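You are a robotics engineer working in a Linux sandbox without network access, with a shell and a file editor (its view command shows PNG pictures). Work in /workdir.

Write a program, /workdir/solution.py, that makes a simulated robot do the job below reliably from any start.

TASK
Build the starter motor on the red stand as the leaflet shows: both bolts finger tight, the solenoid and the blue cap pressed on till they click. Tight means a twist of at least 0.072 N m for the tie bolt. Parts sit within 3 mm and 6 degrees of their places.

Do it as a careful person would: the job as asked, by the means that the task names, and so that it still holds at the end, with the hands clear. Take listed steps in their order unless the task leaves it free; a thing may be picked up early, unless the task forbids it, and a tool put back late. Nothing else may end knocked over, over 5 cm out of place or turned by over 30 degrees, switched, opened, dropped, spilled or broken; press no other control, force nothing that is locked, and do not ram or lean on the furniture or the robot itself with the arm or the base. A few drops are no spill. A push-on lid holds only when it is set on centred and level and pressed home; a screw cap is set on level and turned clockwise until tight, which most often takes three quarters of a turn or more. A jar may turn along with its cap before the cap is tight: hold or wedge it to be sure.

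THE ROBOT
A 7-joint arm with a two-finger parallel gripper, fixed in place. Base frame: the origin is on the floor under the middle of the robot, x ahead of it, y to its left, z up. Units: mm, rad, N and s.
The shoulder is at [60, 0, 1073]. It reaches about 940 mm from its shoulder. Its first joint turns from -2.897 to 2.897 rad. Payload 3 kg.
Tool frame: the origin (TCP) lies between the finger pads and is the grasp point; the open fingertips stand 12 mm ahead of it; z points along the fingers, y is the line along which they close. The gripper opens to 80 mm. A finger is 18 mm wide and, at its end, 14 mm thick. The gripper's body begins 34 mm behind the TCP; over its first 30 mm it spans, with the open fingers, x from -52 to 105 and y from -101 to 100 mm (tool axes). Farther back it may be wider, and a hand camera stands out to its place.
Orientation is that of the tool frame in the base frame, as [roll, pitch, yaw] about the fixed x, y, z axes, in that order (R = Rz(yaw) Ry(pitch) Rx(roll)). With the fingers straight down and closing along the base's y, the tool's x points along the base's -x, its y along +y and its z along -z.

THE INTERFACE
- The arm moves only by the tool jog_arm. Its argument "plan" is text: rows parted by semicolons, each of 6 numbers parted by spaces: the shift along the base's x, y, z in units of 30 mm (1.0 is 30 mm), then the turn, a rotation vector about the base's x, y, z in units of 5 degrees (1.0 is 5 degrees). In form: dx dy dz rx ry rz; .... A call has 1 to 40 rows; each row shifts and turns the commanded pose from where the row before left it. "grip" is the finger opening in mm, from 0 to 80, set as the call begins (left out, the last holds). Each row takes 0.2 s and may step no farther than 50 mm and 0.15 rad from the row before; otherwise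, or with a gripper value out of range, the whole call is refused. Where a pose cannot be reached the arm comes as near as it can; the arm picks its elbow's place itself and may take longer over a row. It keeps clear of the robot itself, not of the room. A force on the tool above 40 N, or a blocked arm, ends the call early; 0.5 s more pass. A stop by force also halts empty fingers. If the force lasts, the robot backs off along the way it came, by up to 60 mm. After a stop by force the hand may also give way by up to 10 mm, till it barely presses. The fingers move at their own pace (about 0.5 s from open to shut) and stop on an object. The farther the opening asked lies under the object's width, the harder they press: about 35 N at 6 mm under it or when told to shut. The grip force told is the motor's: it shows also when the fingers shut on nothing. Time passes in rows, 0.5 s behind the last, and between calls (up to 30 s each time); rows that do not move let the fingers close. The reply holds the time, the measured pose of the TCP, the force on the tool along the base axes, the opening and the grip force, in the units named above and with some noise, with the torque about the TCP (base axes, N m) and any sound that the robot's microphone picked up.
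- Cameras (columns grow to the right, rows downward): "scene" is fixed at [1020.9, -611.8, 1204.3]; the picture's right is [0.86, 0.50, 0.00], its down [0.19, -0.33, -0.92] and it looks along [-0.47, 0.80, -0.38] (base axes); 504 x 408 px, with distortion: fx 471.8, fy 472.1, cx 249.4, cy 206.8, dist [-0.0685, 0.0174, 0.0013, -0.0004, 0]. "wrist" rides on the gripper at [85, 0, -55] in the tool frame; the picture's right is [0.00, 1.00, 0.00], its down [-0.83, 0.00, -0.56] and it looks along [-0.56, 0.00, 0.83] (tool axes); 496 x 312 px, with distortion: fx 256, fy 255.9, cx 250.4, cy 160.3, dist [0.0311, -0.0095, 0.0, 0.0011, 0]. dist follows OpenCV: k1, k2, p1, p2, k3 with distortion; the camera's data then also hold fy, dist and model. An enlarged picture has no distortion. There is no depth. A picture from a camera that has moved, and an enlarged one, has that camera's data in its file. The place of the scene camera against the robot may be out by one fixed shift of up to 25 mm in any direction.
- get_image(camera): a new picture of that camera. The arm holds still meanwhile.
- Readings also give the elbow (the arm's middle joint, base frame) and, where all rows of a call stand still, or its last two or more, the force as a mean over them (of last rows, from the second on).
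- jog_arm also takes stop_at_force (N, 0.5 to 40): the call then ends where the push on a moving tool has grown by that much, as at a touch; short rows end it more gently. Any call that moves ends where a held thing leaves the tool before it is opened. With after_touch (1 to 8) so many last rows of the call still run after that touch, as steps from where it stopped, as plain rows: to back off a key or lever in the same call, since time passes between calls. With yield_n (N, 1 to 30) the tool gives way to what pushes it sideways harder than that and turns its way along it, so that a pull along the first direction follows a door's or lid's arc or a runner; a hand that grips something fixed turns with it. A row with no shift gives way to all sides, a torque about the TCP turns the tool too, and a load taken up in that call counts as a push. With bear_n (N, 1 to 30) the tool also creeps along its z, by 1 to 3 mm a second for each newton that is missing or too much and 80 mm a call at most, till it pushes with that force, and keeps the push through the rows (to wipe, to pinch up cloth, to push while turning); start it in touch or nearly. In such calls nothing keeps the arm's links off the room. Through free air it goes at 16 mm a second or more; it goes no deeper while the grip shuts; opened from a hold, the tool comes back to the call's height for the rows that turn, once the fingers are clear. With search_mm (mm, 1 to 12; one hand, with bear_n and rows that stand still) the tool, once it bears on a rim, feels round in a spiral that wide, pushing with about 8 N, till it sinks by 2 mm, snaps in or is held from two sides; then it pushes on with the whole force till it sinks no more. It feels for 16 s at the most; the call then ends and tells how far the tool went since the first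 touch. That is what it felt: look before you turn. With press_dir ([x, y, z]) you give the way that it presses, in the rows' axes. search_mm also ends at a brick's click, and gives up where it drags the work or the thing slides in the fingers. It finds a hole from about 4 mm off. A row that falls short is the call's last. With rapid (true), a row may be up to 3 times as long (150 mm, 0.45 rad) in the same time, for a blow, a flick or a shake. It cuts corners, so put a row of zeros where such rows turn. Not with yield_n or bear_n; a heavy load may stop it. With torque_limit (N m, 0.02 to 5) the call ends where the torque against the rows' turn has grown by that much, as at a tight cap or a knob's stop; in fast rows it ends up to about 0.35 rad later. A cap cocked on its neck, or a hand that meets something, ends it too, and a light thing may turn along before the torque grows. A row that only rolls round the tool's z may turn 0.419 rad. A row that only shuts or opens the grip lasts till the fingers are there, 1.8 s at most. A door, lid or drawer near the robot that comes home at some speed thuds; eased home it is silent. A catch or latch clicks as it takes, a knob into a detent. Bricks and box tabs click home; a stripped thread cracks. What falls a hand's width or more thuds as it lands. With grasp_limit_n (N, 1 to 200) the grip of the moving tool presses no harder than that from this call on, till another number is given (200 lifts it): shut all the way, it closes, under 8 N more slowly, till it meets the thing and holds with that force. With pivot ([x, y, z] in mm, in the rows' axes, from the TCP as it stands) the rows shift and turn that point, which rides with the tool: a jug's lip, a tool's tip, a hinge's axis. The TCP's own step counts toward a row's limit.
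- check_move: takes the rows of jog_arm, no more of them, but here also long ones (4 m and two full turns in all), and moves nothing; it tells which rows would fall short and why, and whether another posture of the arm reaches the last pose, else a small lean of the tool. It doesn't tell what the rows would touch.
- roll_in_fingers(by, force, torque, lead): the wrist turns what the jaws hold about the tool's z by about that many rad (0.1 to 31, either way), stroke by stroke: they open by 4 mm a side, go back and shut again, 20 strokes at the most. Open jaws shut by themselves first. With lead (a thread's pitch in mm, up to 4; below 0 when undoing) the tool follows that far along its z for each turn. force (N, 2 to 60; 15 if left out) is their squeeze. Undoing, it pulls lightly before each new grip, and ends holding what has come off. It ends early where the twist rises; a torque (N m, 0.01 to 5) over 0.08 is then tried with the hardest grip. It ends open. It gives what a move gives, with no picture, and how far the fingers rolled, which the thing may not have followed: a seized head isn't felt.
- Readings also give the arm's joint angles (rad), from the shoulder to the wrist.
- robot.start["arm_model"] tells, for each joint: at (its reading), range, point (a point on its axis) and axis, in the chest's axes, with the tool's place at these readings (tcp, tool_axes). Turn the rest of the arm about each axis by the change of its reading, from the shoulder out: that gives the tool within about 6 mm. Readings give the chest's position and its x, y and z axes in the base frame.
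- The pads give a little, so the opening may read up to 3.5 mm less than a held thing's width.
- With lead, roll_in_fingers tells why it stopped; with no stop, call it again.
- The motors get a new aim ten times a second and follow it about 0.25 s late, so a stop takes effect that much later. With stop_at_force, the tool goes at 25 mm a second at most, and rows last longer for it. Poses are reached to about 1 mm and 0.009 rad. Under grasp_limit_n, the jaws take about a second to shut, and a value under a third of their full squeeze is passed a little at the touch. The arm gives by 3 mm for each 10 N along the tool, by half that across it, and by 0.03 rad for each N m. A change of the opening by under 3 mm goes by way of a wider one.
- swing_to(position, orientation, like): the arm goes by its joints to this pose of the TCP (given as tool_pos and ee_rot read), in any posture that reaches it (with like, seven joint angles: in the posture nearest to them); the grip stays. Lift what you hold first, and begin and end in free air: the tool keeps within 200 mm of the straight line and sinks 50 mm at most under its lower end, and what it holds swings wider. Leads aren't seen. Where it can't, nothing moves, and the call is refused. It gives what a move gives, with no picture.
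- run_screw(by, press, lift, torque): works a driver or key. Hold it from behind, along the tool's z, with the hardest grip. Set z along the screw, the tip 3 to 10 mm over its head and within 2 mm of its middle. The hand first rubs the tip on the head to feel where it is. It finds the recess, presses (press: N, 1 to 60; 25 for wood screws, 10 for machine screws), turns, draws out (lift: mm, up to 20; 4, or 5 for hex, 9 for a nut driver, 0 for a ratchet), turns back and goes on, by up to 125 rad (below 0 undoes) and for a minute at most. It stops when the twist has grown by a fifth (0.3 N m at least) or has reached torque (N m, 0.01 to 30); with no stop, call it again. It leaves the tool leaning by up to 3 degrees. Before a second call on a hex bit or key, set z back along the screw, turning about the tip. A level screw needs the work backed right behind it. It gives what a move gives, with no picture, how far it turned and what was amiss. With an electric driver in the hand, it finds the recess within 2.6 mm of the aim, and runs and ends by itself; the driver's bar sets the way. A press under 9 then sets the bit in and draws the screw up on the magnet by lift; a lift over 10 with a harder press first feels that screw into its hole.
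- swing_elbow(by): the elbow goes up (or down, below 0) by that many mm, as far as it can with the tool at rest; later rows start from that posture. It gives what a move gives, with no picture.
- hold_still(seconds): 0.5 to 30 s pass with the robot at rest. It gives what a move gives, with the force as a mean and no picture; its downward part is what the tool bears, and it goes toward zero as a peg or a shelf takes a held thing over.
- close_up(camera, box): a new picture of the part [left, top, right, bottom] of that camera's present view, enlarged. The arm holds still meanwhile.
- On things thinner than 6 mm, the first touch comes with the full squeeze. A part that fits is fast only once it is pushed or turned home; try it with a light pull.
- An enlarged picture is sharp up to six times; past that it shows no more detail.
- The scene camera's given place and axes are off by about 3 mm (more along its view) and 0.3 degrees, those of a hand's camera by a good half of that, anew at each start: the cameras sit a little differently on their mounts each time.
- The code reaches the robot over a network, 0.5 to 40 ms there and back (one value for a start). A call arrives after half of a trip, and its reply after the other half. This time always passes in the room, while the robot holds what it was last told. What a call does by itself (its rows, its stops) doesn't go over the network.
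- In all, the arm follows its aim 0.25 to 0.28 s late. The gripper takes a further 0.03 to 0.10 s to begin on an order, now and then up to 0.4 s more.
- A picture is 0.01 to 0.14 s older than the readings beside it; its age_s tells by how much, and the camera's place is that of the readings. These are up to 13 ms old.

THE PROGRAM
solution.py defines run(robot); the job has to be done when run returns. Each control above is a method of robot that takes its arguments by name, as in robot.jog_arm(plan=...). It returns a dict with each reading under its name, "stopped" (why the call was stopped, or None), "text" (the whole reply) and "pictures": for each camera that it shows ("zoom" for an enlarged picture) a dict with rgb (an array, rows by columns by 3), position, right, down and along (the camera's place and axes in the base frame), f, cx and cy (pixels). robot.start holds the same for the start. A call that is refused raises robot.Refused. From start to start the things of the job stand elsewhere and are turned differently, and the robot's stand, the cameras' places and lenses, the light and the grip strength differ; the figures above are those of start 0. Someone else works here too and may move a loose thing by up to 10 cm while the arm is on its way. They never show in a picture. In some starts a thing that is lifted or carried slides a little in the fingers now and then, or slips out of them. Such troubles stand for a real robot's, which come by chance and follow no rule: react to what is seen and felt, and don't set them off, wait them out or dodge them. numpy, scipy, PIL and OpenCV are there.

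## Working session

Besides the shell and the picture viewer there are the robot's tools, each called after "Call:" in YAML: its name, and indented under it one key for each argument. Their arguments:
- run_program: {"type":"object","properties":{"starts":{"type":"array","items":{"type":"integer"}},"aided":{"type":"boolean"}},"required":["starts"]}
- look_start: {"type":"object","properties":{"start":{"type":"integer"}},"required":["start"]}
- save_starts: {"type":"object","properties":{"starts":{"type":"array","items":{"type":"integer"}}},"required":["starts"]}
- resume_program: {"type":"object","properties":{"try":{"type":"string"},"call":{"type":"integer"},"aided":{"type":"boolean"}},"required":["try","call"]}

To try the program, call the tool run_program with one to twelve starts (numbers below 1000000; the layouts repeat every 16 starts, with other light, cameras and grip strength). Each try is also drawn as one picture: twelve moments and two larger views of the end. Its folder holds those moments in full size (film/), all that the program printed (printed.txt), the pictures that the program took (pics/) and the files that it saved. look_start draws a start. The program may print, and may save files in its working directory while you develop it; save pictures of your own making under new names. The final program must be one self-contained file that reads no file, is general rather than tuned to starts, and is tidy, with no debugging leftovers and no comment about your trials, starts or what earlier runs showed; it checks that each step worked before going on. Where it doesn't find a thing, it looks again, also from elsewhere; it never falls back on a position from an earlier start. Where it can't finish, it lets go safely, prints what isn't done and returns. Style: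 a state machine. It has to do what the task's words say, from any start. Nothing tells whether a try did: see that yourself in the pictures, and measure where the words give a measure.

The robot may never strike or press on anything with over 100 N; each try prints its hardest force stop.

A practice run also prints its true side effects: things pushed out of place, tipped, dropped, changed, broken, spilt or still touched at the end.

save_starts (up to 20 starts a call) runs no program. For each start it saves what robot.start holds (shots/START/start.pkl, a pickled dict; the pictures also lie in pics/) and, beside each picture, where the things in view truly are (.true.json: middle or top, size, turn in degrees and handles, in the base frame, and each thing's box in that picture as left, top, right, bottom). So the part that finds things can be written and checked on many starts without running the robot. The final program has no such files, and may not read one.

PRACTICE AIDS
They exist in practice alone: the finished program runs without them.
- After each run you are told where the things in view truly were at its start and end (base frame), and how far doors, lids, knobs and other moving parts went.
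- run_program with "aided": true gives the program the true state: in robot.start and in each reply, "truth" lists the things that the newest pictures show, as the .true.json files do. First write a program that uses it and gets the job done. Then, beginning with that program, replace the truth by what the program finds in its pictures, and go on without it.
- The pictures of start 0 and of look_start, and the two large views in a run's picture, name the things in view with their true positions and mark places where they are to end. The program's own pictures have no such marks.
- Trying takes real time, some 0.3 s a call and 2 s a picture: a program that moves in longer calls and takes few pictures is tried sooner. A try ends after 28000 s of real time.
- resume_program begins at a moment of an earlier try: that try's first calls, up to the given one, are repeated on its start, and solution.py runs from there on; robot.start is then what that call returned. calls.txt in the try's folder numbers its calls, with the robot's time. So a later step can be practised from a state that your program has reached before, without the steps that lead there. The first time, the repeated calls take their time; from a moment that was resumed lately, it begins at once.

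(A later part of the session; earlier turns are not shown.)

```bash
cd /workdir; wc -l src/*; cat src/a_geometry.py
```

```text
   266 src/a_geometry.py
   243 src/b_parts.py
   471 src/c_vision.py
   218 src/d_arm.py
   261 src/e_bench.py
   361 src/f_plan.py
   576 src/g_job.py
  2396 total
"""Builds the starter motor on the red stand, as a state machine.

The parts are known by their shapes. Their outlines are fitted to the edges in the hand
camera's pictures: on the bench, in the fingers and once more on the motor.
Units are mm, N and s; angles are in degrees unless a name or comment says rad.
A pose is a 4 x 4 matrix in the base frame.
"""
import copy
import heapq
import itertools
from collections import Counter
from dataclasses import dataclass, field, replace
from functools import cache, cached_property, partial
from operator import attrgetter, itemgetter

import cv2
import numpy as np
from numpy.lib.stride_tricks import sliding_window_view
from scipy import linalg, ndimage
from scipy.interpolate import interp1d
from scipy.spatial import ConvexHull
from scipy.spatial.transform import Rotation


# ---------------------------------------------------------------------------- geometry

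def shift(x=0.0, y=0.0, z=0.0):
    pose = np.eye(4)
    pose[:3, 3] = x, y, z
    return pose


def turn(axis, degrees):
    i, j = {'x': (1, 2), 'y': (2, 0), 'z': (0, 1)}[axis]
    cos, sin = np.cos(np.radians(degrees)), np.sin(np.radians(degrees))
    pose = np.eye(4)
    pose[i, i], pose[i, j], pose[j, i], pose[j, j] = cos, -sin, sin, cos
    return pose


def twist(six):
    """The pose given by a shift and a rotation vector (rad)."""
    pose = shift(*six[:3])
    pose[:3, :3] = Rotation.from_rotvec(six[3:]).as_matrix()
    return pose


inv = np.linalg.inv
norm = np.linalg.norm


def unit(vectors):
    return vectors / (norm(vectors, axis=-1, keepdims=True) + 1e-12)


def apply(pose, points):
    return np.asarray(points, float) @ pose[:3, :3].T + pose[:3, 3]


def yaw_of(pose):
    return np.degrees(np.arctan2(pose[1, 0], pose[0, 0]))


def lean_of(pose):
    return np.degrees(np.arccos(np.clip(pose[2, 2], -1, 1)))


def wrap(degrees, period=360):
    return (degrees + period / 2) % period - period / 2


def rotation_between(start, end):
    return Rotation.from_matrix(end[:3, :3] @ start[:3, :3].T).as_rotvec()


def line_points(start, end, gap):
    """Points along a line, each followed by the line's direction."""
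    start, end = np.asarray(start, float), np.asarray(end, float)
    length = norm(end - start)
    count = max(1, round(length / gap))
    points = start + (end - start) * ((np.arange(count) + 0.5) / count)[:, None]
    return np.hstack([points, np.tile((end - start) / length, (count, 1))])


def circle(radius, z):
    a = np.arange(16) * np.pi / 8
    return np.c_[radius * np.cos(a), radius * np.sin(a), z + 0 * a]


FAR = 350   # from here on, the camera does not show teeth and coils


class Lathe:
    """A solid of revolution about an upright axis, given by its (radius, height) section."""
    CELL = 0.1

    def __init__(self, *section, at=(0, 0)):
        self.section, self.at = np.array(section, float), np.array(at, float)
        self.radius, self.top = self.section.max(0)
        self.foot = self.section[:, 1].min()

    @cached_property
    def filled(self):
        corners = np.round((self.section - (0, self.foot)) / self.CELL).astype(np.int32) + (0, 1)
        cells = np.zeros(corners.max(0)[::-1] + 2, np.uint8)
        return cv2.erode(cv2.fillPoly(cells, [corners], 1), np.ones((3, 3))) > 0

    def contains(self, points):
        rows = (points[..., 2] - self.foot) / self.CELL + 1.5
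        columns = np.hypot(points[..., 0] - self.at[0], points[..., 1] - self.at[1]) / self.CELL
        height, width = self.filled.shape
        return self.filled[np.clip(rows, 0, height - 1).astype(int),
                           np.minimum(columns + 0.5, width - 1).astype(int)]

    @cached_property
    def drums(self):
        """The cylinders (radius, foot, top) that make up the solid, with its hollows filled."""
        radii, heights = self.section.T
        widest = {(heights[radii >= r].min(), heights[radii >= r].max()): r for r in sorted(radii)}
        return [(r, foot, top) for (foot, top), r in widest.items()]

    def distance(self, points):
        radii, heights = norm(points[..., :2] - self.at, axis=-1), points[..., 2]
        return np.min([np.max([radii - r, foot - heights, heights - top], 0) for r, foot, top in self.drums], 0)

    def profile(self):
        """Points (radius, height) that bound the solid."""
        return np.array([(r, z) for r, *ends in self.drums for z in ends])

    def hulls(self):
        """Sets of points whose convex hulls make up the solid."""
        return [np.vstack([circle(r, foot), circle(r, top)]) + (*self.at, 0) for r, foot, top in self.drums]

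    def edges(self, eye, gap):
        found = []
        bearing = np.arctan2(*(eye[:2] - self.at)[::-1])
        distance = norm(eye[:2] - self.at)
        for (r, z), (next_r, next_z) in zip(self.section, np.roll(self.section, -1, 0)):
            if r == 0:
                continue
            a = np.linspace(0, 2 * np.pi, max(16, round(2 * np.pi * r / gap)), endpoint=False)
            cos, sin, zero = np.cos(a), np.sin(a), 0 * a
            found.append(np.c_[r * cos, r * sin, z + zero, -sin, cos, zero])
            if r == next_r and distance > r:
                for side in (-1, 1):
                    a = bearing + side * np.arccos(r / distance)
                    x, y = r * np.cos(a), r * np.sin(a)
                    found.append(line_points((x, y, z), (x, y, next_z), gap))
        return np.vstack(found) + (*self.at, 0, 0, 0, 0)


class Cog(Lathe):
    """A spur gear with a bore."""

    def __init__(self, teeth, bore, root, tip, height):
        super().__init__((bore, 0), (root + 0.1, 0), (root + 0.1, height), (bore, height))
        self.radius, self.bore, self.blank = tip, rod(bore, 0, height), rod(tip - 0.4, 0, height)
        self.drums = [(tip, 0, height)]
        a = (np.arange(teeth)[:, None] + (-0.35, -0.12, 0.12, 0.35)).ravel() * 2 * np.pi / teeth
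        self.corners = np.c_[np.cos(a), np.sin(a)] * np.tile((root, tip, tip, root), teeth)[:, None]

    def edges(self, eye, gap):
        found = [self.bore.edges(eye, gap)]
        if norm(eye) > FAR:
            return np.vstack([*found, self.blank.edges(eye, gap)])
        for a, b in zip(self.corners, np.roll(self.corners, -1, 0)):
            found += [line_points((*a, z), (*b, z), gap) for z in (self.foot, self.top)]
            if a @ eye[:2] > 0.86 * self.radius * norm(eye[:2]):
                found.append(line_points((*a, self.foot), (*a, self.top), gap))
        return np.vstack(found)


class Coil(Lathe):
    """A right-handed helical spring."""

    def __init__(self, radius, wire, turns, height):
        super().__init__((radius - wire, 0), (radius + wire, 0), (radius + wire, height), (radius - wire, height))
        self.middle, self.wire, self.turns = radius, wire, turns
        self.lead = (height - 2 * wire) / (2 * np.pi * turns)   # per rad

    def contains(self, points):
        x, y, z = np.moveaxis(points, -1, 0)
        above = wrap(z - self.wire - self.lead * np.arctan2(y, x), 2 * np.pi * self.lead)
        return (np.hypot(np.hypot(x, y) - self.middle, above) < self.wire - 0.05) & (0 < z) & (z < self.top)

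    def edges(self, eye, gap):
        if norm(eye) > FAR:
            return super().edges(eye, gap)
        a = np.arange(0, 2 * np.pi * self.turns, gap / self.middle)
        points = np.c_[self.middle * np.cos(a), self.middle * np.sin(a), self.wire + self.lead * a]
        along = unit(np.c_[-points[:, 1], points[:, 0], self.lead + 0 * a])
        aside = self.wire * unit(np.cross(along, eye - points))
        return np.vstack([np.c_[points + side * aside, along] for side in (-1, 1)])


class Prism:
    """An upright solid on a convex polygon whose corners run anticlockwise."""
    at = np.zeros(2)

    def __init__(self, corners, foot, top):
        self.corners, self.foot, self.top = np.array(corners, float), foot, top
        sides = np.roll(self.corners, -1, 0) - self.corners
        self.normals = sides[:, ::-1] * (1, -1) / norm(sides, axis=1)[:, None]
        self.offsets = (self.normals * self.corners).sum(1)

    def profile(self):
        return np.array([(norm(self.corners, axis=1).max(), z) for z in (self.foot, self.top)])

    def contains(self, points):
        return self.distance(points) < -0.1

    def distance(self, points):
        beside = (points[..., :2] @ self.normals.T - self.offsets).max(-1)
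        return np.maximum(beside, np.maximum(self.foot - points[..., 2], points[..., 2] - self.top))

    def hulls(self):
        return [np.array([(*corner, z) for corner in self.corners for z in (self.foot, self.top)])]

    def edges(self, eye, gap):
        found = []
        for a, b in zip(self.corners, np.roll(self.corners, -1, 0)):
            found += [line_points((*a, z), (*b, z), gap) for z in (self.foot, self.top)]
            found.append(line_points((*a, self.foot), (*a, self.top), gap))
        return np.vstack(found)


def box(x0, x1, y0, y1, foot, top, yaw=0):
    corners = np.array([(x0, y0), (x1, y0), (x1, y1), (x0, y1)])
    return Prism(corners @ turn('z', yaw)[:2, :2].T, foot, top)


def hexagon(across_flats, foot, top, at=(0, 0), yaw=0):
    a = np.radians(yaw + np.arange(0, 360, 60))
    return Prism(np.c_[np.cos(a), np.sin(a)] * across_flats / np.sqrt(3) + at, foot, top)


def rod(radius, foot, top, at=(0, 0)):
    return Lathe((0, foot), (radius, foot), (radius, top), (0, top), at=at)


RAY_STEPS = np.r_[0.4, 0.8, np.arange(1.5, 30, 1.0), np.arange(30, 130, 2.5)]


def hidden(solids, points, eye):
    """Which of the points the solids hide from the eye (all in one frame)."""
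    rays = (eye - points) / norm(eye - points, axis=1)[:, None]
    samples = points[:, None] + rays[:, None] * RAY_STEPS[:, None]
    result = np.zeros(len(points), bool)
    for solid in solids:
        level = (solid.foot < samples[..., 2]) & (samples[..., 2] < solid.top) & ~result[:, None]
        result[np.nonzero(level)[0][solid.contains(samples[level])]] = True
    return result


def outline(solids, eye, gap, screens=()):
    """The points of the solids' edges that the eye sees, and the edges' directions there.

    screens lists other things that may hide them, as (solids, pose in the solids' frame).
    """
    edges = np.vstack([solid.edges(eye, gap) for solid in solids])
    for others, pose in ((solids, np.eye(4)), *screens):
        back = inv(pose)
        edges = edges[~hidden(others, apply(back, edges[:, :3]), apply(back, eye))]
    return edges[:, :3], edges[:, 3:]
```

```bash
cd /workdir; cat src/b_parts.py
```

```text
# ---------------------------------------------------------------------------- the things

BENCH_HEIGHT = 740      # nominal; the stand's fit gives the true height
SOLENOID_X = 56
LUG_Y = 37
BOLT_PITCH = 1.0
LEAFLET_SLOPE = 2.0
TOOLBOX_HEIGHT = 200
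PINS = [tuple(apply(turn('z', a), (14.3, 0, 0))[:2]) for a in (90, 210, 330)]

# The stand's frame: on the bench under the motor's axis, x towards the solenoid.
STAND = [
    Lathe((19.4, 50), (31, 50), (31, 72), (26, 72), (26, 75.8), (24.8, 77), (21.5, 77), (19.4, 74.9)),
    Lathe((11.4, 54.4), (23, 54.4), (23, 72), (15, 72), (15, 75.9), (14, 77), (12.6, 77), (11.4, 75.7),
          at=(SOLENOID_X, 0)),
    *[Lathe((3.3, 50), (8.2, 50), (8.2, 72), (5.6, 72), (3.3, 69.7), at=(0, y)) for y in (-LUG_Y, LUG_Y)],
    box(-48.3, 91, -54.2, 54.2, 44, 49.8)]
STAND_FOOT = box(-63.2, 106, -68, 68, 0, 6)
STAND_SCREWS = [hexagon(7.6, z, z + 3, (21.4 + i * x, j * y), 30)
                for x, y, z in ((60.8, 45.6, 50), (76.7, 60, 6)) for i in (-1, 1) for j in (-1, 1)]

# The wooden block's frame: on the bench under the armature's hole.
BOLT_HOLES = (54, 102)
SPARE_HOLE = (0, -66)
BLOCK = [box(-38, 131.8, -96, 27, 0, 52), box(-13.8, 13.8, -80, -52.4, 51.9, 52.1),
         box(53, 67, -73, -59, 51.9, 52.1), rod(3, 52, 64, (102, -66))]

STEEL, BRASS, CREAM = (-0.1, -0.12), (-0.02, 0.24), (-0.04, 0.01)
COPPER, RED, BLUE = (0.16, 0.04), (0.5, -0.05), (-0.48, -0.6)


@dataclass
class Band:
    """A stretch of a part that the fingers can grip."""
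    width: float
    low: float
    high: float
    drop: float = 0         # held here, the part has to be let go this far above its place


@dataclass(eq=False)
class Kind:
    """A kind of part. Its frame lies on its axis, at its foot."""
    name: str
    solids: list
    bands: list             # the first is for a standing part
    hue: tuple              # against that of the bench
    entry: float            # this far above its place it begins to engage
    period: float = 0       # it looks the same again after this turn; 0 if it is round
    notch: float = 3        # a turn that just shows
    reversible: bool = False    # it looks the same upside down
    keyed: bool = False     # the leaflet shows how it is to be turned
    flats: tuple = ()       # directions along which the fingers must close
    marks: tuple = ()       # circles (radius, height) by which it is told from afar
    rests_at: float = 0     # the height of its foot while it waits in the wooden block

    @property
    def height(self):
        return max(solid.top for solid in self.solids)

    @cached_property
    def profile(self):
        """Points (radius, height) that bound the part as it spins."""
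        return np.vstack([solid.profile() + (norm(solid.at), 0) for solid in self.solids])

    @property
    def radius(self):
        return self.profile[:, 0].max()

    @property
    def size(self):
        return np.hypot(self.height, 2 * self.radius)

    @property
    def slack(self):
        """By how much a first, rough match of its outline may be off."""
        return 1 + self.size / 60

    @property
    def yaws(self):
        return np.arange(0, self.period or 1, self.notch)

    @property
    def spin(self):
        """How far (rad) a fit may turn it about its axis."""
        return np.radians(self.notch) * bool(self.period)

    @cached_property
    def flesh(self):
        """Points that fill the part."""
        grid = np.mgrid[-45:46:1.5, -45:46:1.5, 0.5:self.height].reshape(3, -1).T
        return grid[np.any([solid.contains(grid) for solid in self.solids], 0)]

    def distance(self, points):
        return min(solid.distance(points).min() for solid in self.solids)

    @cached_property
    def rests(self):
        """The poses in which it can come to rest on a level floor, with its middle over the origin."""
        centre = self.flesh.mean(0)
        # Pins prop it up in pairs, along a line that lies half as far out as they do.
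        side = np.vstack([solid.profile() + (norm(solid.at) / 2, 0) for solid in self.solids])
        hull, found = ConvexHull(np.vstack([side, side * (-1, 1)])), []
        for ends, (outward, upward, offset) in zip(hull.points[hull.simplices], hull.equations):
            pose = shift(z=-offset) @ turn('y', np.degrees(np.arctan2(outward, -upward)))
            pose[0, 3] = -pose[0, 2] * self.height / 2
            first, last = sorted(apply(pose, np.insert(ends, 1, 0, axis=1))[:, 0])
            if outward > -1e-6 and first < apply(pose, centre)[0] < last and last - first > 0.15 * self.height:
                found.append(pose)
        return [pose for pose in found if not self.reversible or lean_of(pose) < 170]


PINION = Kind(
    'pinion drive',
    [Lathe((0, 18), (18.9, 18), (18.9, 35.8), (17.4, 37.4), (12, 37.4), (12, 59.9), (7.8, 59.9),
           (6.4, 58.3), (6.4, 20), (0, 20)), rod(12, 0, 18.1)],
    bands=[Band(24, 48.5, 60), Band(38, 16, 30)], hue=STEEL, entry=47, marks=((12, 60), (7.2, 59), (18.9, 35)))
CARRIER = Kind(
    'planet carrier',
    [Lathe((0, 0), (5.1, 0), (6, 1.1), (6, 46.1), (20.9, 46.1), (20.9, 53.3), (20.2, 54), (0, 54)),
     *[Lathe((0, 54), (3, 54), (3, 63.8), (1.9, 64.9), (0, 64.9), at=pin) for pin in PINS]],
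    bands=[Band(42, 37.5, 53.3), Band(12, 2, 40)], hue=STEEL, entry=47, period=120, keyed=True, marks=((20.9, 53),))
PLANET = Kind(
    'planet gear', [Cog(16, 3.3, 7.85, 9.3, 12)],
    bands=[Band(18.5, 2, 12)], hue=BRASS, entry=11, period=22.5, reversible=True,
    marks=((8.6, 12), (8.8, 2), (3.3, 12)))
RING = Kind(
    'ring gear',
    [Lathe((23.8, 0), (30, 0), (30, 39.8), (25.8, 39.8), (25.8, 43.4), (24.9, 44.9), (23.8, 44.9))],
    bands=[Band(60, 22, 40)], hue=CREAM, entry=38, marks=((30, 40), (23.8, 45), (25.8, 41)))
DISC = Kind(
    'bearing disc',
    [Lathe((5.6, 0), (23.3, 0), (23.3, 2), (11, 2), (11, 13), (6.9, 13), (5.6, 11.5))],
    bands=[Band(22, 7.8, 13), Band(46.6, -4, 6)], hue=BRASS, entry=7, marks=((23.3, 2), (11, 13), (6.2, 12)))
ARMATURE = Kind(
    'armature',
    [Lathe((0, 30.3), (20.9, 30.3), (20.9, 66), (12, 75), (12, 92), (4, 92), (4, 108), (3, 109), (0, 109)),
     rod(5, 0, 30.4)],
    bands=[Band(24, 77.5, 92), Band(42, 38, 66)], hue=COPPER, entry=25, marks=((20.9, 66), (12, 92), (3.7, 108)), rests_at=27)
YOKE = Kind(
    'field yoke',
    [Lathe((21.9, 0), (29.9, 0), (29.9, 39.2), (29.9, 45.2), (29.9, 67.8), (27.3, 67.8), (26.3, 66.8),
           (26.3, 63), (21.9, 63))],
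    bands=[Band(60, 54, 68), Band(60, 6, 44)], hue=STEEL, entry=62, marks=((29.9, 68), (26.6, 67), (21.9, 63)))
BRUSHES = Kind(
    'brush ring',
    [Lathe((12.55, 0.2), (25.85, 0.2), (25.85, 2.9), (12.55, 2.9)),
     *[box(14.5, 23.5, -5, 5, 3, 16, yaw) for yaw in (45, 135, 225, 315)]],
    bands=[Band(47, 6.5, 16)], hue=COPPER, entry=16, period=90, keyed=True, flats=(45, 135), marks=((25.9, 2), (12.5, 3)))
BRACKET = Kind(
    'rear bracket',
    [Lathe((4.25, 0), (30, 0), (30, 16.3), (28.5, 18), (11, 18), (11, 27.8), (10, 29), (4.25, 29)),
     *[Lathe((3.4, 11.4), (7.8, 11.4), (7.8, 17.7), (4.7, 17.7), (3.4, 16.4), at=(0, y))
       for y in (-LUG_Y, LUG_Y)]],
    bands=[Band(22, 19.3, 28)], hue=STEEL, entry=28, period=180, keyed=True, flats=tuple(np.arange(0, 180, 22.5)), marks=((30, 16), (10.7, 28), (4.3, 29)))
BOLT = Kind(
    'tie bolt',
    [rod(6, 136, 137.1), hexagon(10, 137, 146, yaw=30), rod(2.45, 0, 136.2)],
    bands=[Band(10, 138, 146), Band(5, 110, 136, 21), Band(5, 60, 100, 75)], hue=BRASS, entry=137, period=60, flats=(0, 60, 120), marks=((6, 136), (5.3, 146)), rests_at=5)
BOLT_HEAD = replace(BOLT, name='bolt head', solids=BOLT.solids[:2])
CORE = Kind(
    'solenoid core',
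    [Lathe((0, 0), (10.2, 0), (11, 0.8), (11, 7.5), (11, 10.4), (11, 42.5), (9.7, 44), (3, 44), (3, 54.7),
           (1.9, 56), (0, 56))],
    bands=[Band(22, 26, 42.5), Band(22, -4, 20)], hue=STEEL, entry=23, marks=((10.8, 43), (3, 55), (11, 1)))
SPRING = Kind(
    'return spring', [Coil(5.05, 0.65, 6, 20)],
    bands=[Band(12, 2, 20)], hue=RED, entry=12, period=360, notch=20, reversible=True,
    marks=((5.8, 20), (5.8, 10), (5.8, 1)), rests_at=52)
CAN = Kind(
    'solenoid can',
    [Lathe((0, 0), (21.9, 0), (21.9, 56.6), (20.9, 57.1), (20.9, 67.3), (18.8, 69.7), (0, 69.7)),
     *[solid for y in (-11, 11) for solid in (
         Lathe((0, 73.7), (3.7, 73.7), (3.7, 81.3), (3.1, 82.2), (0, 82.2), at=(0, y)),
         hexagon(11.3, 69.7, 73.7, (0, y), 90))]],
    bands=[Band(44, 37, 56), Band(44, 0, 26)], hue=STEEL, entry=48, period=180, keyed=True, flats=tuple(range(0, 180, 18)), marks=((20.8, 67), (21.9, 56), (21.9, 0)))
CAP = Kind(
    'blue cap', [Lathe((0, 0), (13.4, 0), (13.4, 12.8), (12.5, 14), (0, 14))],
    bands=[Band(27, 2, 13)], hue=BLUE, entry=11, marks=((13.2, 13.5),))
KINDS = (PINION, CARRIER, PLANET, RING, DISC, ARMATURE, YOKE, BRUSHES, BRACKET, BOLT, CORE, SPRING, CAN, CAP)


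@dataclass(eq=False)
class Thing:
    kind: Kind
    pose: np.ndarray
    score: float = 0.0
    parked: int = 0                                 # how often it has been put down on the way
    balked: list = field(default_factory=list)      # poses in which the hand did not get to it

    @property
    def middle(self):
        return apply(self.pose, (0, 0, self.kind.height / 2))

    @property
    def neck(self):
        """The thing's frame, raised to where it is gripped."""
        return self.pose @ shift(z=self.kind.bands[0].low + 4)

    @property
    def stands(self):
        return lean_of(self.pose) < 8

    @property
    def uphill(self):
        """The direction, about its own axis, of the side that is uppermost."""
        return np.degrees(np.arctan2(self.pose[2, 1], self.pose[2, 0]))

    def skin(self):
        """Points on the thing's outside, however it is turned about its axis."""
        rings = [circle(r, z) for r, z in self.kind.profile]
        return apply(self.pose, np.vstack([*rings, np.linspace(0, (0, 0, self.kind.height), 15)]))

    def hulls(self):
        return [apply(self.pose, hull) for solid in self.kind.solids for hull in solid.hulls()]

    @property
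    def top(self):
        return self.skin()[:, 2].max()

    def bounds(self, margin):
        """Points around the thing, that far off it."""
        ends = self.kind.profile[:, 1].min() - margin / 2, self.kind.height + margin / 2
        return apply(self.pose, np.vstack([circle(self.kind.radius + margin, z) for z in ends]))


@dataclass
class Step:
    kind: Kind
    seat: tuple             # where the part's foot belongs, in the stand's frame
    fastening: str = ''
    proud: float = 0        # it rests this much higher before it is fastened


LEAFLET = [
    Step(PINION, (0, 0, 30)), Step(CARRIER, (0, 0, 44)), *[Step(PLANET, (*pin, 98)) for pin in PINS],
    Step(RING, (0, 0, 72)), Step(DISC, (0, 0, 110)), Step(ARMATURE, (0, 0, 98)), Step(YOKE, (0, 0, 112)),
    Step(BRUSHES, (0, 0, 175)), Step(BRACKET, (0, 0, 180)),
    *[Step(BOLT, (0, y, 61.7), 'screw', 6) for y in (LUG_Y, -LUG_Y)],
    Step(CORE, (SOLENOID_X, 0, 54.4)), Step(SPRING, (SOLENOID_X, 0, 98.4)),
    Step(CAN, (SOLENOID_X, 0, 72), 'press'), Step(CAP, (0, 0, 199), 'press')]
```

```bash
cd /workdir; cat src/g_job.py
```

```text
# ---------------------------------------------------------------------------- the job

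SURE_LEAD, GOOD_LEAD, FAINT_LEAD = 99, 1.5, 0.6     # scores of the places at which a lost part may be


def polar(bearing, radius, z):
    return apply(shift(*SHOULDER[:2]) @ turn('z', bearing), (radius, 0, z))


@dataclass(eq=False)
class Outlook:
    """A view of the bench from above."""
    hand: np.ndarray
    target: np.ndarray
    picture: Picture = None


def outlooks_over(bench, turned):
    """Views that cover the bench: a sweep from the robot's side, and one from over the far parts."""
    bearings = bearing_of(bench.stand[:3, 3]) + turned + np.arange(84, -85, -14)
    for sweep, aside, slant, middle, radii in ((bearings, 0, 14, 590, (410, 600, 820)),
                                               (bearings[::-1] + 7, 180, 0, 760, (660, 860))):
        for bearing in sweep:
            hand = viewpoint(polar(bearing, middle, bench.height), bearing + aside, slant, 465, 0)
            for target in (polar(bearing, radius, bench.height) for radius in radii):
                (x, y, _), (hand_x, _, _) = apply(inv(bench.stand), [target, hand[:3, 3]])
                if abs(x - 60) < 640 and abs(y) < 350 and hand_x > -470:
                    yield Outlook(hand, target)


class Trouble(Exception):
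    """The job cannot go on."""


class Bump(Exception):
    """The arm met something on its way."""


class Job:
    """The state machine. Each state is a method that returns the next state."""

    def __init__(self, robot):
        self.robot = robot
        self.arm = Arm(robot)
        self.camera = HandCamera(robot, self.arm)
        self.steps = list(LEAFLET)
        self.tries = Counter()
        self.bench = self.errand = None
        self.held = None        # the part's pose in the hand
        self.source = None      # and where it was taken from
        self.views = []         # pictures of the part that is about to be taken
        self.outlooks = []      # the bench as it looked at first
        self.unsearched = []    # those outlooks from which a lost part has not been sought yet
        self.leads = []         # where it may be
        self.followed = []      # and where it is not
        self.doubts = []        # what is done but could not be confirmed
        self.trouble = None     # why the job was given up

    def run(self, state):
        while state:
            try:
                state = state()
            except Bump:
                state = self.draw_back
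            except (Trouble, self.robot.Refused) as trouble:
                state = None if state == self.let_go else self.let_go if self.trouble else self.put_back
                self.trouble = self.trouble or trouble
        self.report()

    def report(self):
        if self.steps:
            print(f'Stopped at the {self.step.kind.name}: {self.trouble}.')
            print('Not done:', ', '.join(step.kind.name for step in self.steps))
        else:
            print('The starter motor is built.')
        for doubt in self.doubts:
            print('Not confirmed:', doubt)

    # ------------------------------------------------------------------------ helpers

    @property
    def step(self):
        return self.steps[0]

    @property
    def part(self):
        return self.errand.part

    @property
    def seat(self):
        return self.bench.stand @ shift(*self.step.seat)

    def pin_offset(self):
        """How far the pin for a planet gear stands from its proper place."""
        if not self.errand.final or self.step.kind is not PLANET:
            return np.zeros(3)
        pins = apply(self.bench.fitted[1].pose, [(*pin, 54) for pin in PINS])
        return min(pins - self.seat[:3, 3], key=norm)

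    def sunk(self, pose):
        """How far the part has to rise from this pose to come out of its hole."""
        return max(0, -self.bench.relief(self.part).gap(pose[:3, 3], 0)) * (lean_of(pose) < 20)

    def destination(self):
        """The hand's pose at which the part is let go, and how far above that it begins to engage."""
        errand = self.errand
        drop, entry = errand.band.drop, self.part.kind.entry - self.step.proud
        if not errand.final:
            drop, entry = 0, self.sunk(errand.place)
        return shift(*self.pin_offset() + (0, 0, drop)) @ errand.place @ inv(self.held), entry - drop

    def above_part(self, hand, gap):
        """This pose of the hand, raised till the fingers are that far above the part."""
        return shift(z=self.part.top + gap - apply(hand, finger_points(self.errand.opening))[:, 2].min()) @ hand

    def holds(self):
        return self.arm.opening > 1.5

    def clicked(self):
        heard = self.arm.sounds.split('pop')[-1]    # with a pop, a catch comes undone
        return 'snap' in heard or 'click' in heard

    def again(self, state, why, most):
        self.tries[why] += 1
        if self.tries[why] > most:
            raise Trouble(why)
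        return state

    def travel(self, goal, opening):
        """Takes the empty hand to the goal. The fingers move only once they are clear."""
        arm, route, gently = self.arm, high_route(self.bench, self.arm.aim, goal), {}
        if len(route) > 1 and route[0][2, 3] > arm.aim[2, 3] and abs(opening - arm.opening) > 1:
            arm.move(route.pop(0))
        if len(route) > 1 and norm((route[-2] - goal)[:2]) < 0.01 and self.bench.is_tight_for(goal):
            if arm.move(*route[:-1], grip=float(opening)):
                raise Bump
            arm.raise_elbow()
            route, gently = [goal], {'step': 5, 'stop_at_force': 8}
        if arm.move(*route, grip=float(opening), **gently):
            raise Bump

    def untwist(self):
        """Takes a twist out of the arm, high above the bench."""
        if self.arm.is_twisted():
            bearing = bearing_of(self.bench.stand[:3, 3])
            clear = shift(*polar(bearing, 480, self.bench.height + 340)) @ attitude(bearing)
            self.arm.move(*high_route(self.bench, self.arm.aim, clear))
            if self.arm.pose[2, 3] < clear[2, 3] - 40:
                raise Bump
            self.arm.straighten(clear)

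    def look_at(self, thing, heading, distance, margin=8):
        """A picture of a thing, from as near to this side and distance as the arm allows."""
        view = plan_view(self.bench, thing, heading, distance)
        if view is None:
            raise Trouble(f'there is no view of the {thing.kind.name}')
        self.untwist()
        self.travel(view, 80)
        return self.shoot(thing, margin)

    def shoot(self, thing, margin=8):
        """A picture of a thing that knows what else may hide it."""
        picture = self.camera.shoot(thing.bounds(margin))
        picture.screens += self.bench.solids_near(thing.middle, 130, thing.pose)
        return picture

    def look_out(self, outlook):
        if norm((outlook.hand - self.arm.aim)[:3, 3]) > 5:
            self.untwist()
            self.travel(outlook.hand, 80)
        return self.camera.shoot(outlook.target, 2.5)

    def two_views(self, thing, margin=8):
        """Pictures of a thing under the hand: one from here and one from farther round."""
        distance = 130 + thing.kind.height - thing.kind.bands[0].low
        return [self.shoot(thing, margin), self.look_at(thing, heading_of(self.arm.aim) + 50, distance, margin)]

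    def sits_right(self):
        kind, off = self.part.kind, inv(self.seat) @ self.part.pose
        turned = abs(wrap(yaw_of(off), kind.period)) if kind.keyed else 0
        return norm(off[:2, 3]) < 2.5 and off[2, 3] < self.step.proud + 1.6 and max(turned, lean_of(off)) < 3.5

    def carrier_swing(self, pictures):
        """Sees where the planet gears have pushed their carrier. Returns how far they have turned it."""
        bench, (carrier, *gears) = self.bench, self.bench.fitted[1:]
        for thing in (carrier, *gears):
            for picture in pictures:
                picture.screens[1:] = bench.solids_near(thing.middle, 130, thing.pose)
            thing.pose = refit(pictures, thing.kind, thing.pose).pose
        x, y, _ = bench.stand[:3, :3].T @ np.transpose([gear.middle - carrier.middle for gear in (*gears, self.part)])
        swing = wrap(np.degrees(np.arctan2(-x, y)), 120).mean()
        if len(gears) == 2:
            carrier.pose[:3, :3] = (bench.stand @ turn('z', swing))[:3, :3]
        return swing

    def bracket_swing(self, pictures):
        """How far a bolt has pushed the bracket's lug aside, instead of going through it."""
        pose = next(thing.pose for thing in self.bench.fitted if thing.kind is BRACKET)
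        for picture in pictures:
            picture.screens[1:] = (BOLT.solids, self.part.pose), (BRACKET.solids[:1], pose)
        return yaw_of(inv(pose) @ search(pictures, BRACKET.solids[1:], pose, 1, range(-24, 25, 2)))

    def bolt_gap(self):
        return (inv(self.seat) @ self.part.pose)[2, 3]

    def straddle(self, bolt):
        """Sets the open fingers plumb around a bolt's head."""
        head, relief = apply(bolt.pose, (0, 0, BOLT.bands[0].low + 12.5)), self.bench.relief(bolt)
        hands = sorted((shift(*head) @ attitude(yaw_of(bolt.pose) + 30 + 60 * k) for k in range(6)),
                       key=lambda hand: arm_cost(relief, hand) + min(finger_cost(relief, shift(z=4) @ hand, 18), 30))
        for higher, hand in enumerate(hands[:3]):
            self.travel(shift(z=15) @ hand, 18)
            self.arm.move(shift(z=higher) @ hand, step=3, stop_at_force=5)
            short = self.arm.aim[2, 3] - hand[2, 3]
            if short < 2.5 and not self.arm.align(shift(z=short + bool(self.arm.stopped)) @ hand):
                return
            self.arm.rise(15, step=6)
        raise Trouble("the fingers did not get around a bolt's head")

    def roll(self, bolt, turns, torque):
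        """Turns a bolt in. Returns whether the twist rose to the torque, and how far the fingers rolled."""
        self.straddle(bolt)
        angle = self.arm.joints[6]
        reply = self.robot.roll_in_fingers(by=float(2 * np.pi * turns), force=20, torque=torque, lead=BOLT_PITCH)
        self.arm.note(reply, disturbed=True)
        self.arm.rise(18, step=6)
        self.arm.roll_to(angle)
        return 'torque asked' in (reply['stopped'] or ''), reply['fingers rolled'] / (2 * np.pi)

    # ------------------------------------------------------------------------ states: looking around

    def find_stand(self):
        if tries := self.tries['the red stand was not found']:
            bearing = (45, 0, -45)[tries - 1]
            self.arm.move(viewpoint(polar(bearing, 600, BENCH_HEIGHT), bearing, 25, 450), grip=80)
        overviews = [Picture(self.robot.get_image(camera=name)['pictures'][name]) for name in ('scene', 'wrist')]
        for place in itertools.chain(*map(red_patches, overviews)):
            self.arm.move(viewpoint(place, bearing_of(place), 18, 380), grip=80)
            picture = self.camera.shoot(place, 1.7)
            chart = Chart(shift(*place[:2], BENCH_HEIGHT), (-160, 160), (-160, 160))
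            scores = chart.circle_scores([picture], [((31, 72), (26, 75), (19.4, 75)), ((23, 72), (15, 75), (11.4, 76))])
            (_, motor), (_, solenoid) = (chart.peaks(score, 1)[0] for score in scores)
            apart = (solenoid - motor)[:2, 3]
            if abs(norm(apart) - SOLENOID_X) < 5:
                self.bench = Bench(motor @ turn('z', np.degrees(np.arctan2(apart[1], apart[0]))))
                return self.calibrate
        return self.again(self.find_stand, 'the red stand was not found', 3)

    def calibrate(self):
        stand = self.bench.stand
        middle = apply(stand, (20, 0, 65))
        corners = apply(stand, list(itertools.product((-36, 84), (-50, 50), (60, 77))))
        pictures = []
        for aside, slant, distance in ((0, 15, 300), (-80, 25, 200), (0, 50, 280), (0, 60, 170), (0, 10, 150), (80, 25, 200), (165, 15, 200)):
            self.arm.move(viewpoint(middle, bearing_of(middle) + aside, slant, distance))
            pictures.append(self.camera.shoot(corners, 6 if pictures else 1.7))
        stand, self.camera.mount = fit_mount(pictures, STAND, stand)
        self.arm.rise(self.bench.height + 330 - self.arm.aim[2, 3])
        if likeness(pictures, STAND, stand) < 0.58:
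            self.camera.mount = np.eye(4)
            return self.again(self.find_stand, 'the housing on the stand was not recognised', 2)
        self.bench = Bench(stand)
        self.bench.wood = np.median(pictures[0].tones.reshape(-1, 3), 0)
        return self.survey

    def survey(self):
        bench = self.bench
        outlooks = list(outlooks_over(bench, 5 * self.tries['parts are missing']))
        for outlook in outlooks:
            outlook.picture = self.look_out(outlook)
        self.outlooks = self.outlooks or outlooks
        pictures = [outlook.picture for outlook in outlooks]
        if bench.block is None:
            bench.find_block(pictures)
        for picture in pictures:
            picture.screens += bench.fixtures() + [(t.kind.solids, t.pose) for t in bench.loose if t.kind is ARMATURE]
        missing = Counter(step.kind for step in self.steps) - Counter(thing.kind for thing in bench.loose)
        bench.find_things(pictures, list(missing.elements()))
        if not bench.fitted:
            bench.find_clutter(pictures)
        if len(bench.loose) < len(self.steps) and not self.tries['parts are missing']:
            return self.again(self.survey, 'parts are missing', 3)
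        return self.choose

    def lose(self):
        """The part may not be where it was thought to be: it fell or rolled, or someone moved it."""
        part, errand = self.part, self.errand
        poses = (shift(z=part.kind.entry / 2 * errand.final) @ errand.place,
                 part.pose if self.held is None else self.source)
        if self.held is not None:
            part.pose, self.held = self.arm.pose @ self.held, None
            self.arm.grip(self.arm.opening + 10)
            self.arm.rise(40, step=8)
        self.leads = [Thing(part.kind, pose, SURE_LEAD if norm((pose - part.pose)[:2, 3]) < 30 else GOOD_LEAD)
                      for pose in poses]
        self.followed = []
        self.bench.loose.remove(part)
        self.unsearched = sorted(self.outlooks, key=lambda outlook: norm(outlook.target - part.middle))
        return self.again(self.examine if likeliest(self.leads).score == SURE_LEAD else self.scan, 'the part was lost', 12)

    def scan(self):
        """Looks over one more stretch of the bench for something that was not there at first."""
        if not self.unsearched:
            return self.choose
        stretch = sorted(self.unsearched[:5], key=self.outlooks.index)
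        pictures = [self.look_out(outlook) for outlook in stretch]
        self.leads += self.bench.find_changes(pictures, [outlook.picture for outlook in stretch], self.part.kind)
        self.unsearched = self.unsearched[5:]
        return self.examine

    def examine(self):
        """Looks closely at what is most likely to be the lost part, and then again from other sides."""
        bench, kind = self.bench, self.part.kind
        leads = [lead for lead in self.leads if lead.score >= (GOOD_LEAD if self.unsearched else FAINT_LEAD)
                 and all(norm(lead.middle - other.middle) > 20 for other in self.followed)]
        if not leads:
            return self.scan
        found, pictures = likeliest(leads), []
        self.followed.append(found)
        for sides, margin, span, least in (((-45, 75), 25 + kind.size / 2 - kind.radius, 25 + kind.size / 4, 0.17),
                                           ((150, 15), 15, 5 + kind.size / 4, 0.27)):
            pictures = pictures[:1] + [
                self.look_at(found, bearing_of(found.middle) + side, 200 + kind.height / 2, margin) for side in sides]
            for picture in pictures:
                picture.wipe_known_edges()
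            found = bench.find_stray(pictures, kind, found.middle, span)
            if found.score < least:
                return self.examine
        self.part.pose, self.part.balked = bench.set_down(pictures, found), []
        bench.loose.append(self.part)
        return self.inspect if self.errand.final and self.sits_right() else self.choose

    # ------------------------------------------------------------------------ states: taking a part

    def choose(self):
        """Decides which part to move next, how to hold it and where to take it."""
        bench = self.bench
        if self.trouble:
            return self.let_go
        if all(thing.kind is not self.step.kind for thing in bench.loose):
            return self.again(self.survey, 'parts are missing', 3)
        errands = [plan_parking(bench, part) for part in walled_in(bench)] if self.step.kind is RING else []
        self.errand = next((errand for errand in errands if errand.part), None) or plan_step(bench, self.step)
        if not self.errand.part:
            raise Trouble('the hand cannot get at the part')
        return self.again(self.locate if self.errand.band else self.rake, 'the part was tried too often', 16)

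    def rake(self):
        """Strokes a part out of a place in which the fingers cannot get around it."""
        arm, part, errand = self.arm, self.part, self.errand
        hand = part.pose @ errand.grip
        self.travel(self.above_part(hand, 12), 0)
        touched = arm.move(shift(z=-7 * errand.drags) @ hand, step=2, stop_at_force=4)
        if touched and not errand.drags:
            arm.rise(1)
        feel = {'bear_n': 5, 'press_dir': [0, 0, -1]} if touched and errand.drags else {'stop_at_force': 10}
        arm.follow(rows_along((arm.aim, errand.place @ inv(part.pose) @ arm.aim), 4.5), **feel)
        arm.move(self.above_part(arm.aim, 15), step=4)
        part.pose = errand.place
        return self.lose

    def locate(self):
        part, kind, errand = self.part, self.part.kind, self.errand
        distance = 160 + kind.height - kind.bands[0].low * part.stands
        self.views = [self.look_at(part, heading_of(part.pose @ errand.grip), min(distance, 230))]
        self.arm.raise_elbow()
        seen = find_near(self.views, kind, part.pose, 6) if part.stands else part
        if kind in (ARMATURE, BOLT) or lean_of(seen.pose) > 0.01:
            pose = fit(self.views, kind.solids, seen.pose, (2, 2, 0, 0.03, 0.03, 0.05),
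                       reaches=(1.5, 1, 0.6, 0.3), about=shift(*seen.neck[:3, 3]))
            seen = Thing(kind, pose, likeness(self.views, kind.solids, pose))
        if seen.score < 0.27:
            return self.lose
        part.pose = seen.pose
        plan = partial(plan_fitting, step=self.step) if errand.final else plan_grab if errand.anyhow else plan_parking
        self.errand = plan(self.bench, part)
        return self.approach if self.errand.part else self.choose

    def approach(self):
        part, kind, errand = self.part, self.part.kind, self.errand
        self.travel(self.above_part(part.pose @ errand.grip @ errand.skew, 15), errand.opening)
        picture = self.shoot(part, 5)
        lean = 0.03 * (lean_of(part.pose) > 0.01)
        pose = fit([*self.views, picture], kind.solids, part.pose, (2, 2, 0.2, lean, lean, 0.05),
                   about=shift(*part.neck[:3, 3]))
        in_sight = len(picture.outline(kind.solids, pose, 1)[0]) > 3 * kind.radius
        if in_sight and likeness([picture], kind.solids, pose) < 0.12:
            return self.again(self.locate, 'the part was not where it had been seen', 4)
        part.pose = pose
        return self.take

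    def take(self):
        arm, part, errand = self.arm, self.part, self.errand
        hand = part.pose @ errand.grip @ errand.skew
        arm.align(self.above_part(hand, 5))
        if arm.move(hand, step=3, stop_at_force=5):
            if arm.pose[2, 3] > hand[2, 3] + 2:
                part.balked.append(hand)
                return self.back_off
            arm.rise(0.5)
        arm.grip(0)
        if not (self.holds() and (errand.anyhow or -5 < arm.opening - errand.band.width < 3)):
            return self.back_off
        x, _, z, _, tilt, _ = row_between(np.eye(4), inv(arm.pose) @ hand)
        self.held = twist((x, 0, z, 0, tilt, 0)) @ inv(errand.grip)
        self.source = part.pose
        if (sunk := self.sunk(part.pose)) > 3:
            arm.move(shift(*part.pose[:3, 2] * (sunk + 3)) @ arm.aim, step=6)
        return self.carry

    def back_off(self):
        self.arm.grip(self.errand.opening)
        self.arm.move(self.above_part(self.arm.aim, 15), step=6)
        return self.again(self.locate, 'the part could not be gripped', 5)

    def carry(self):
        arm = self.arm
        home, entry = self.destination()
        goal = shift(z=entry + 8) @ home
        if self.holds():
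            rows = low_route(self.bench, arm.aim, goal, self.part, self.held)
            if not arm.follow(rows):
                arm.raise_elbow()
                arm.move(goal, step=10)
            if arm.stopped and self.holds():
                raise Bump
        if not self.holds():
            return self.lose
        return self.insert if self.errand.anyhow else self.check_grip

    def check_grip(self):
        """Sees how the part lies in the fingers now: it may have turned or slid."""
        part, kind, hand = self.part, self.part.kind, self.arm.pose
        part.pose = hand @ self.held
        pictures = [self.shoot(part, 12)]
        if not self.holds():
            return self.lose
        part.pose = find_in_hand(pictures, part, hand)
        self.held = inv(hand) @ part.pose
        if not kind.keyed:
            self.errand.place = self.errand.place @ turn('z', yaw_of(inv(self.errand.place) @ part.pose))
        return self.insert

    # ------------------------------------------------------------------------ states: fitting a part

    def insert(self):
        arm, final = self.arm, self.errand.final
        home, entry = self.destination()
        left = entry + 4
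        arm.align(shift(z=left) @ home)
        for _ in range(6 * self.holds()):
            heights = [left]
            while heights[-1] > (1.5 if final and self.part.kind is CAN or self.errand.band.drop * final else -5):
                heights.append(heights[-1] - (3 if 6 < heights[-1] < left - 8 else 1))
            touched = arm.follow([shift(z=height - left) @ arm.aim for height in heights[1:]], stop_at_force=8)
            before = left = arm.pose[2, 3] - home[2, 3]
            if left < 2 or not (touched and final and self.holds()):
                break
            arm.rise(-3.5, step=1.2)    # the chamfers may guide it in
            if arm.pose[2, 3] - home[2, 3] > max(before - 1, 2):
                arm.rise(3, step=3)
                arm.follow([arm.aim] * 4, bear_n=10, search_mm=3, press_dir=[0, 0, -1])
            left = arm.pose[2, 3] - home[2, 3]
            if left < 2 or before - left < 0.7 or norm((arm.pose - home)[:2, 3]) > 3:
                break
        if not self.holds():
            return self.release if left < entry + 4 else self.lose
        if left > 2.5:
            arm.rise(entry + 8 - left, step=5)
            return self.again(self.check_grip, 'the part would not go in', 4)
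        return self.release

    def release(self):
        arm, part, errand = self.arm, self.part, self.errand
        if self.pin_offset().any() and self.holds():    # the gear draws its pin to the proper place
            arm.align(at_height(errand.place @ inv(self.held), arm.pose[2, 3] + 1.5), within=0.35)
        part.pose, part.balked, self.held = errand.place, [], None
        arm.grip(errand.band.width + (6 if errand.final and not errand.band.drop else 16))
        arm.move(self.above_part(arm.aim, 15 + errand.band.drop), step=5)
        if errand.final:
            return self.inspect
        part.parked += 1
        return self.choose if part.stands or self.trouble else self.lose

    def inspect(self):
        part, kind = self.part, BOLT_HEAD if self.part.kind is BOLT else self.part.kind
        pictures = self.two_views(Thing(kind, part.pose), {PLANET: 30, BOLT_HEAD: 16}.get(kind, 8))
        seen = refit(pictures, kind, part.pose)
        if seen.score < 0.3:
            return self.lose
        part.pose = seen.pose
        swung = kind is PLANET and abs(self.carrier_swing(pictures)) > 3.5 and self.steps[1].kind is not PLANET
        if swung or not self.sits_right() or kind is BOLT_HEAD and abs(self.bracket_swing(pictures)) > 7:
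            return self.again(self.locate, 'the part does not sit right', 4)
        return {'screw': self.run_down, 'press': self.press}.get(self.step.fastening, self.tick_off)

    def run_down(self):
        """Screws a bolt in till just short of the bracket, which one tight bolt alone would tip."""
        bolt = self.part
        reached, turns = self.roll(bolt, np.clip((self.bolt_gap() - 0.25) / BOLT_PITCH, 0.1, 4), 0.08)
        pictures = self.two_views(Thing(BOLT_HEAD, bolt.pose), 16)
        bolt.pose = likeliest(refit(pictures, BOLT_HEAD, shift(z=-sunk) @ bolt.pose, 1)
                              for sunk in np.arange(turns * BOLT_PITCH, -0.5, -1)).pose
        if self.bolt_gap() > (1.2 if reached else 0.6):
            return self.again(self.run_down, 'the bolt does not go in', 7)
        return self.tighten if self.bench.fitted[-1].kind is BOLT else self.tick_off

    def tighten(self):
        """Tightens the two bolts in turn, till neither gives any more."""
        done = self.tries['tighten']
        self.tries['tighten'] += 1
        torque = (0.06, 0.14)[done] if done < 2 else 0.1
        firm = done >= 2
        for bolt in (self.bench.fitted[-1], self.part):
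            reached, turns = self.roll(bolt, 0.3 if done == 1 else 0.6, torque)
            firm = firm and reached and turns < 0.05
            picture = self.shoot(Thing(BOLT_HEAD, bolt.pose), 16)
            bolt.pose[:3, :3] = refit([picture], BOLT_HEAD, bolt.pose, 1).pose[:3, :3]
        if not firm and done < 6:
            return self.tighten
        if not firm:
            self.doubts.append('that the tie bolts are tight')
        return self.tick_off

    def press(self):
        """Presses on the part with the shut fingertips till it clicks."""
        arm, part = self.arm, self.part
        if not self.clicked():
            top, relief = shift(*part.middle[:2], part.top), self.bench.relief(part)
            hand = min((top @ attitude(yaw_of(self.seat) + side, tilt) @ shift(-6 * np.sign(tilt), 0, -12)
                        for side in (0, 180) for tilt in range(-30, 31, 10)), key=lambda hand: arm_cost(relief, hand))
            self.travel(shift(z=8) @ hand, 0)
            if arm.rise(-20, step=1.2, stop_at_force=4):
                arm.rise(-7, step=1.5)
            arm.rise(25, step=5)
        return self.tick_off if self.clicked() else self.again(self.locate, 'the part does not click', 3)

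    def tick_off(self):
        self.bench.loose.remove(self.part)
        self.bench.fitted.append(self.part)
        self.steps.pop(0)
        self.tries.clear()
        self.arm.sounds = ''
        return self.choose if self.steps else self.finish

    def finish(self):
        self.arm.rise(80)

    # ------------------------------------------------------------------------ states: giving way

    def draw_back(self):
        """Takes the hand up from whatever it has met, and tries another way."""
        self.again(None, 'the arm met something on its way', 2)
        self.arm.rise(40, step=8)
        if self.held is not None:
            return self.carry
        if not self.errand:
            return self.survey
        self.part.balked.append(self.part.pose @ self.errand.grip @ self.errand.skew)
        return self.inspect if self.errand.final and self.sits_right() else self.choose

    def put_back(self):
        """Sets out to leave what the hand holds where it was taken from."""
        if self.held is None:
            return self.let_go
        self.errand = replace(self.errand, place=self.source, final=False)
        return self.carry

    def let_go(self):
        self.arm.grip(self.arm.opening + 10)
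        self.arm.rise(max(BENCH_HEIGHT + 330 - self.arm.aim[2, 3], 10), step=10)


def run(robot):
    job = Job(robot)
    job.run(job.find_stand)
```

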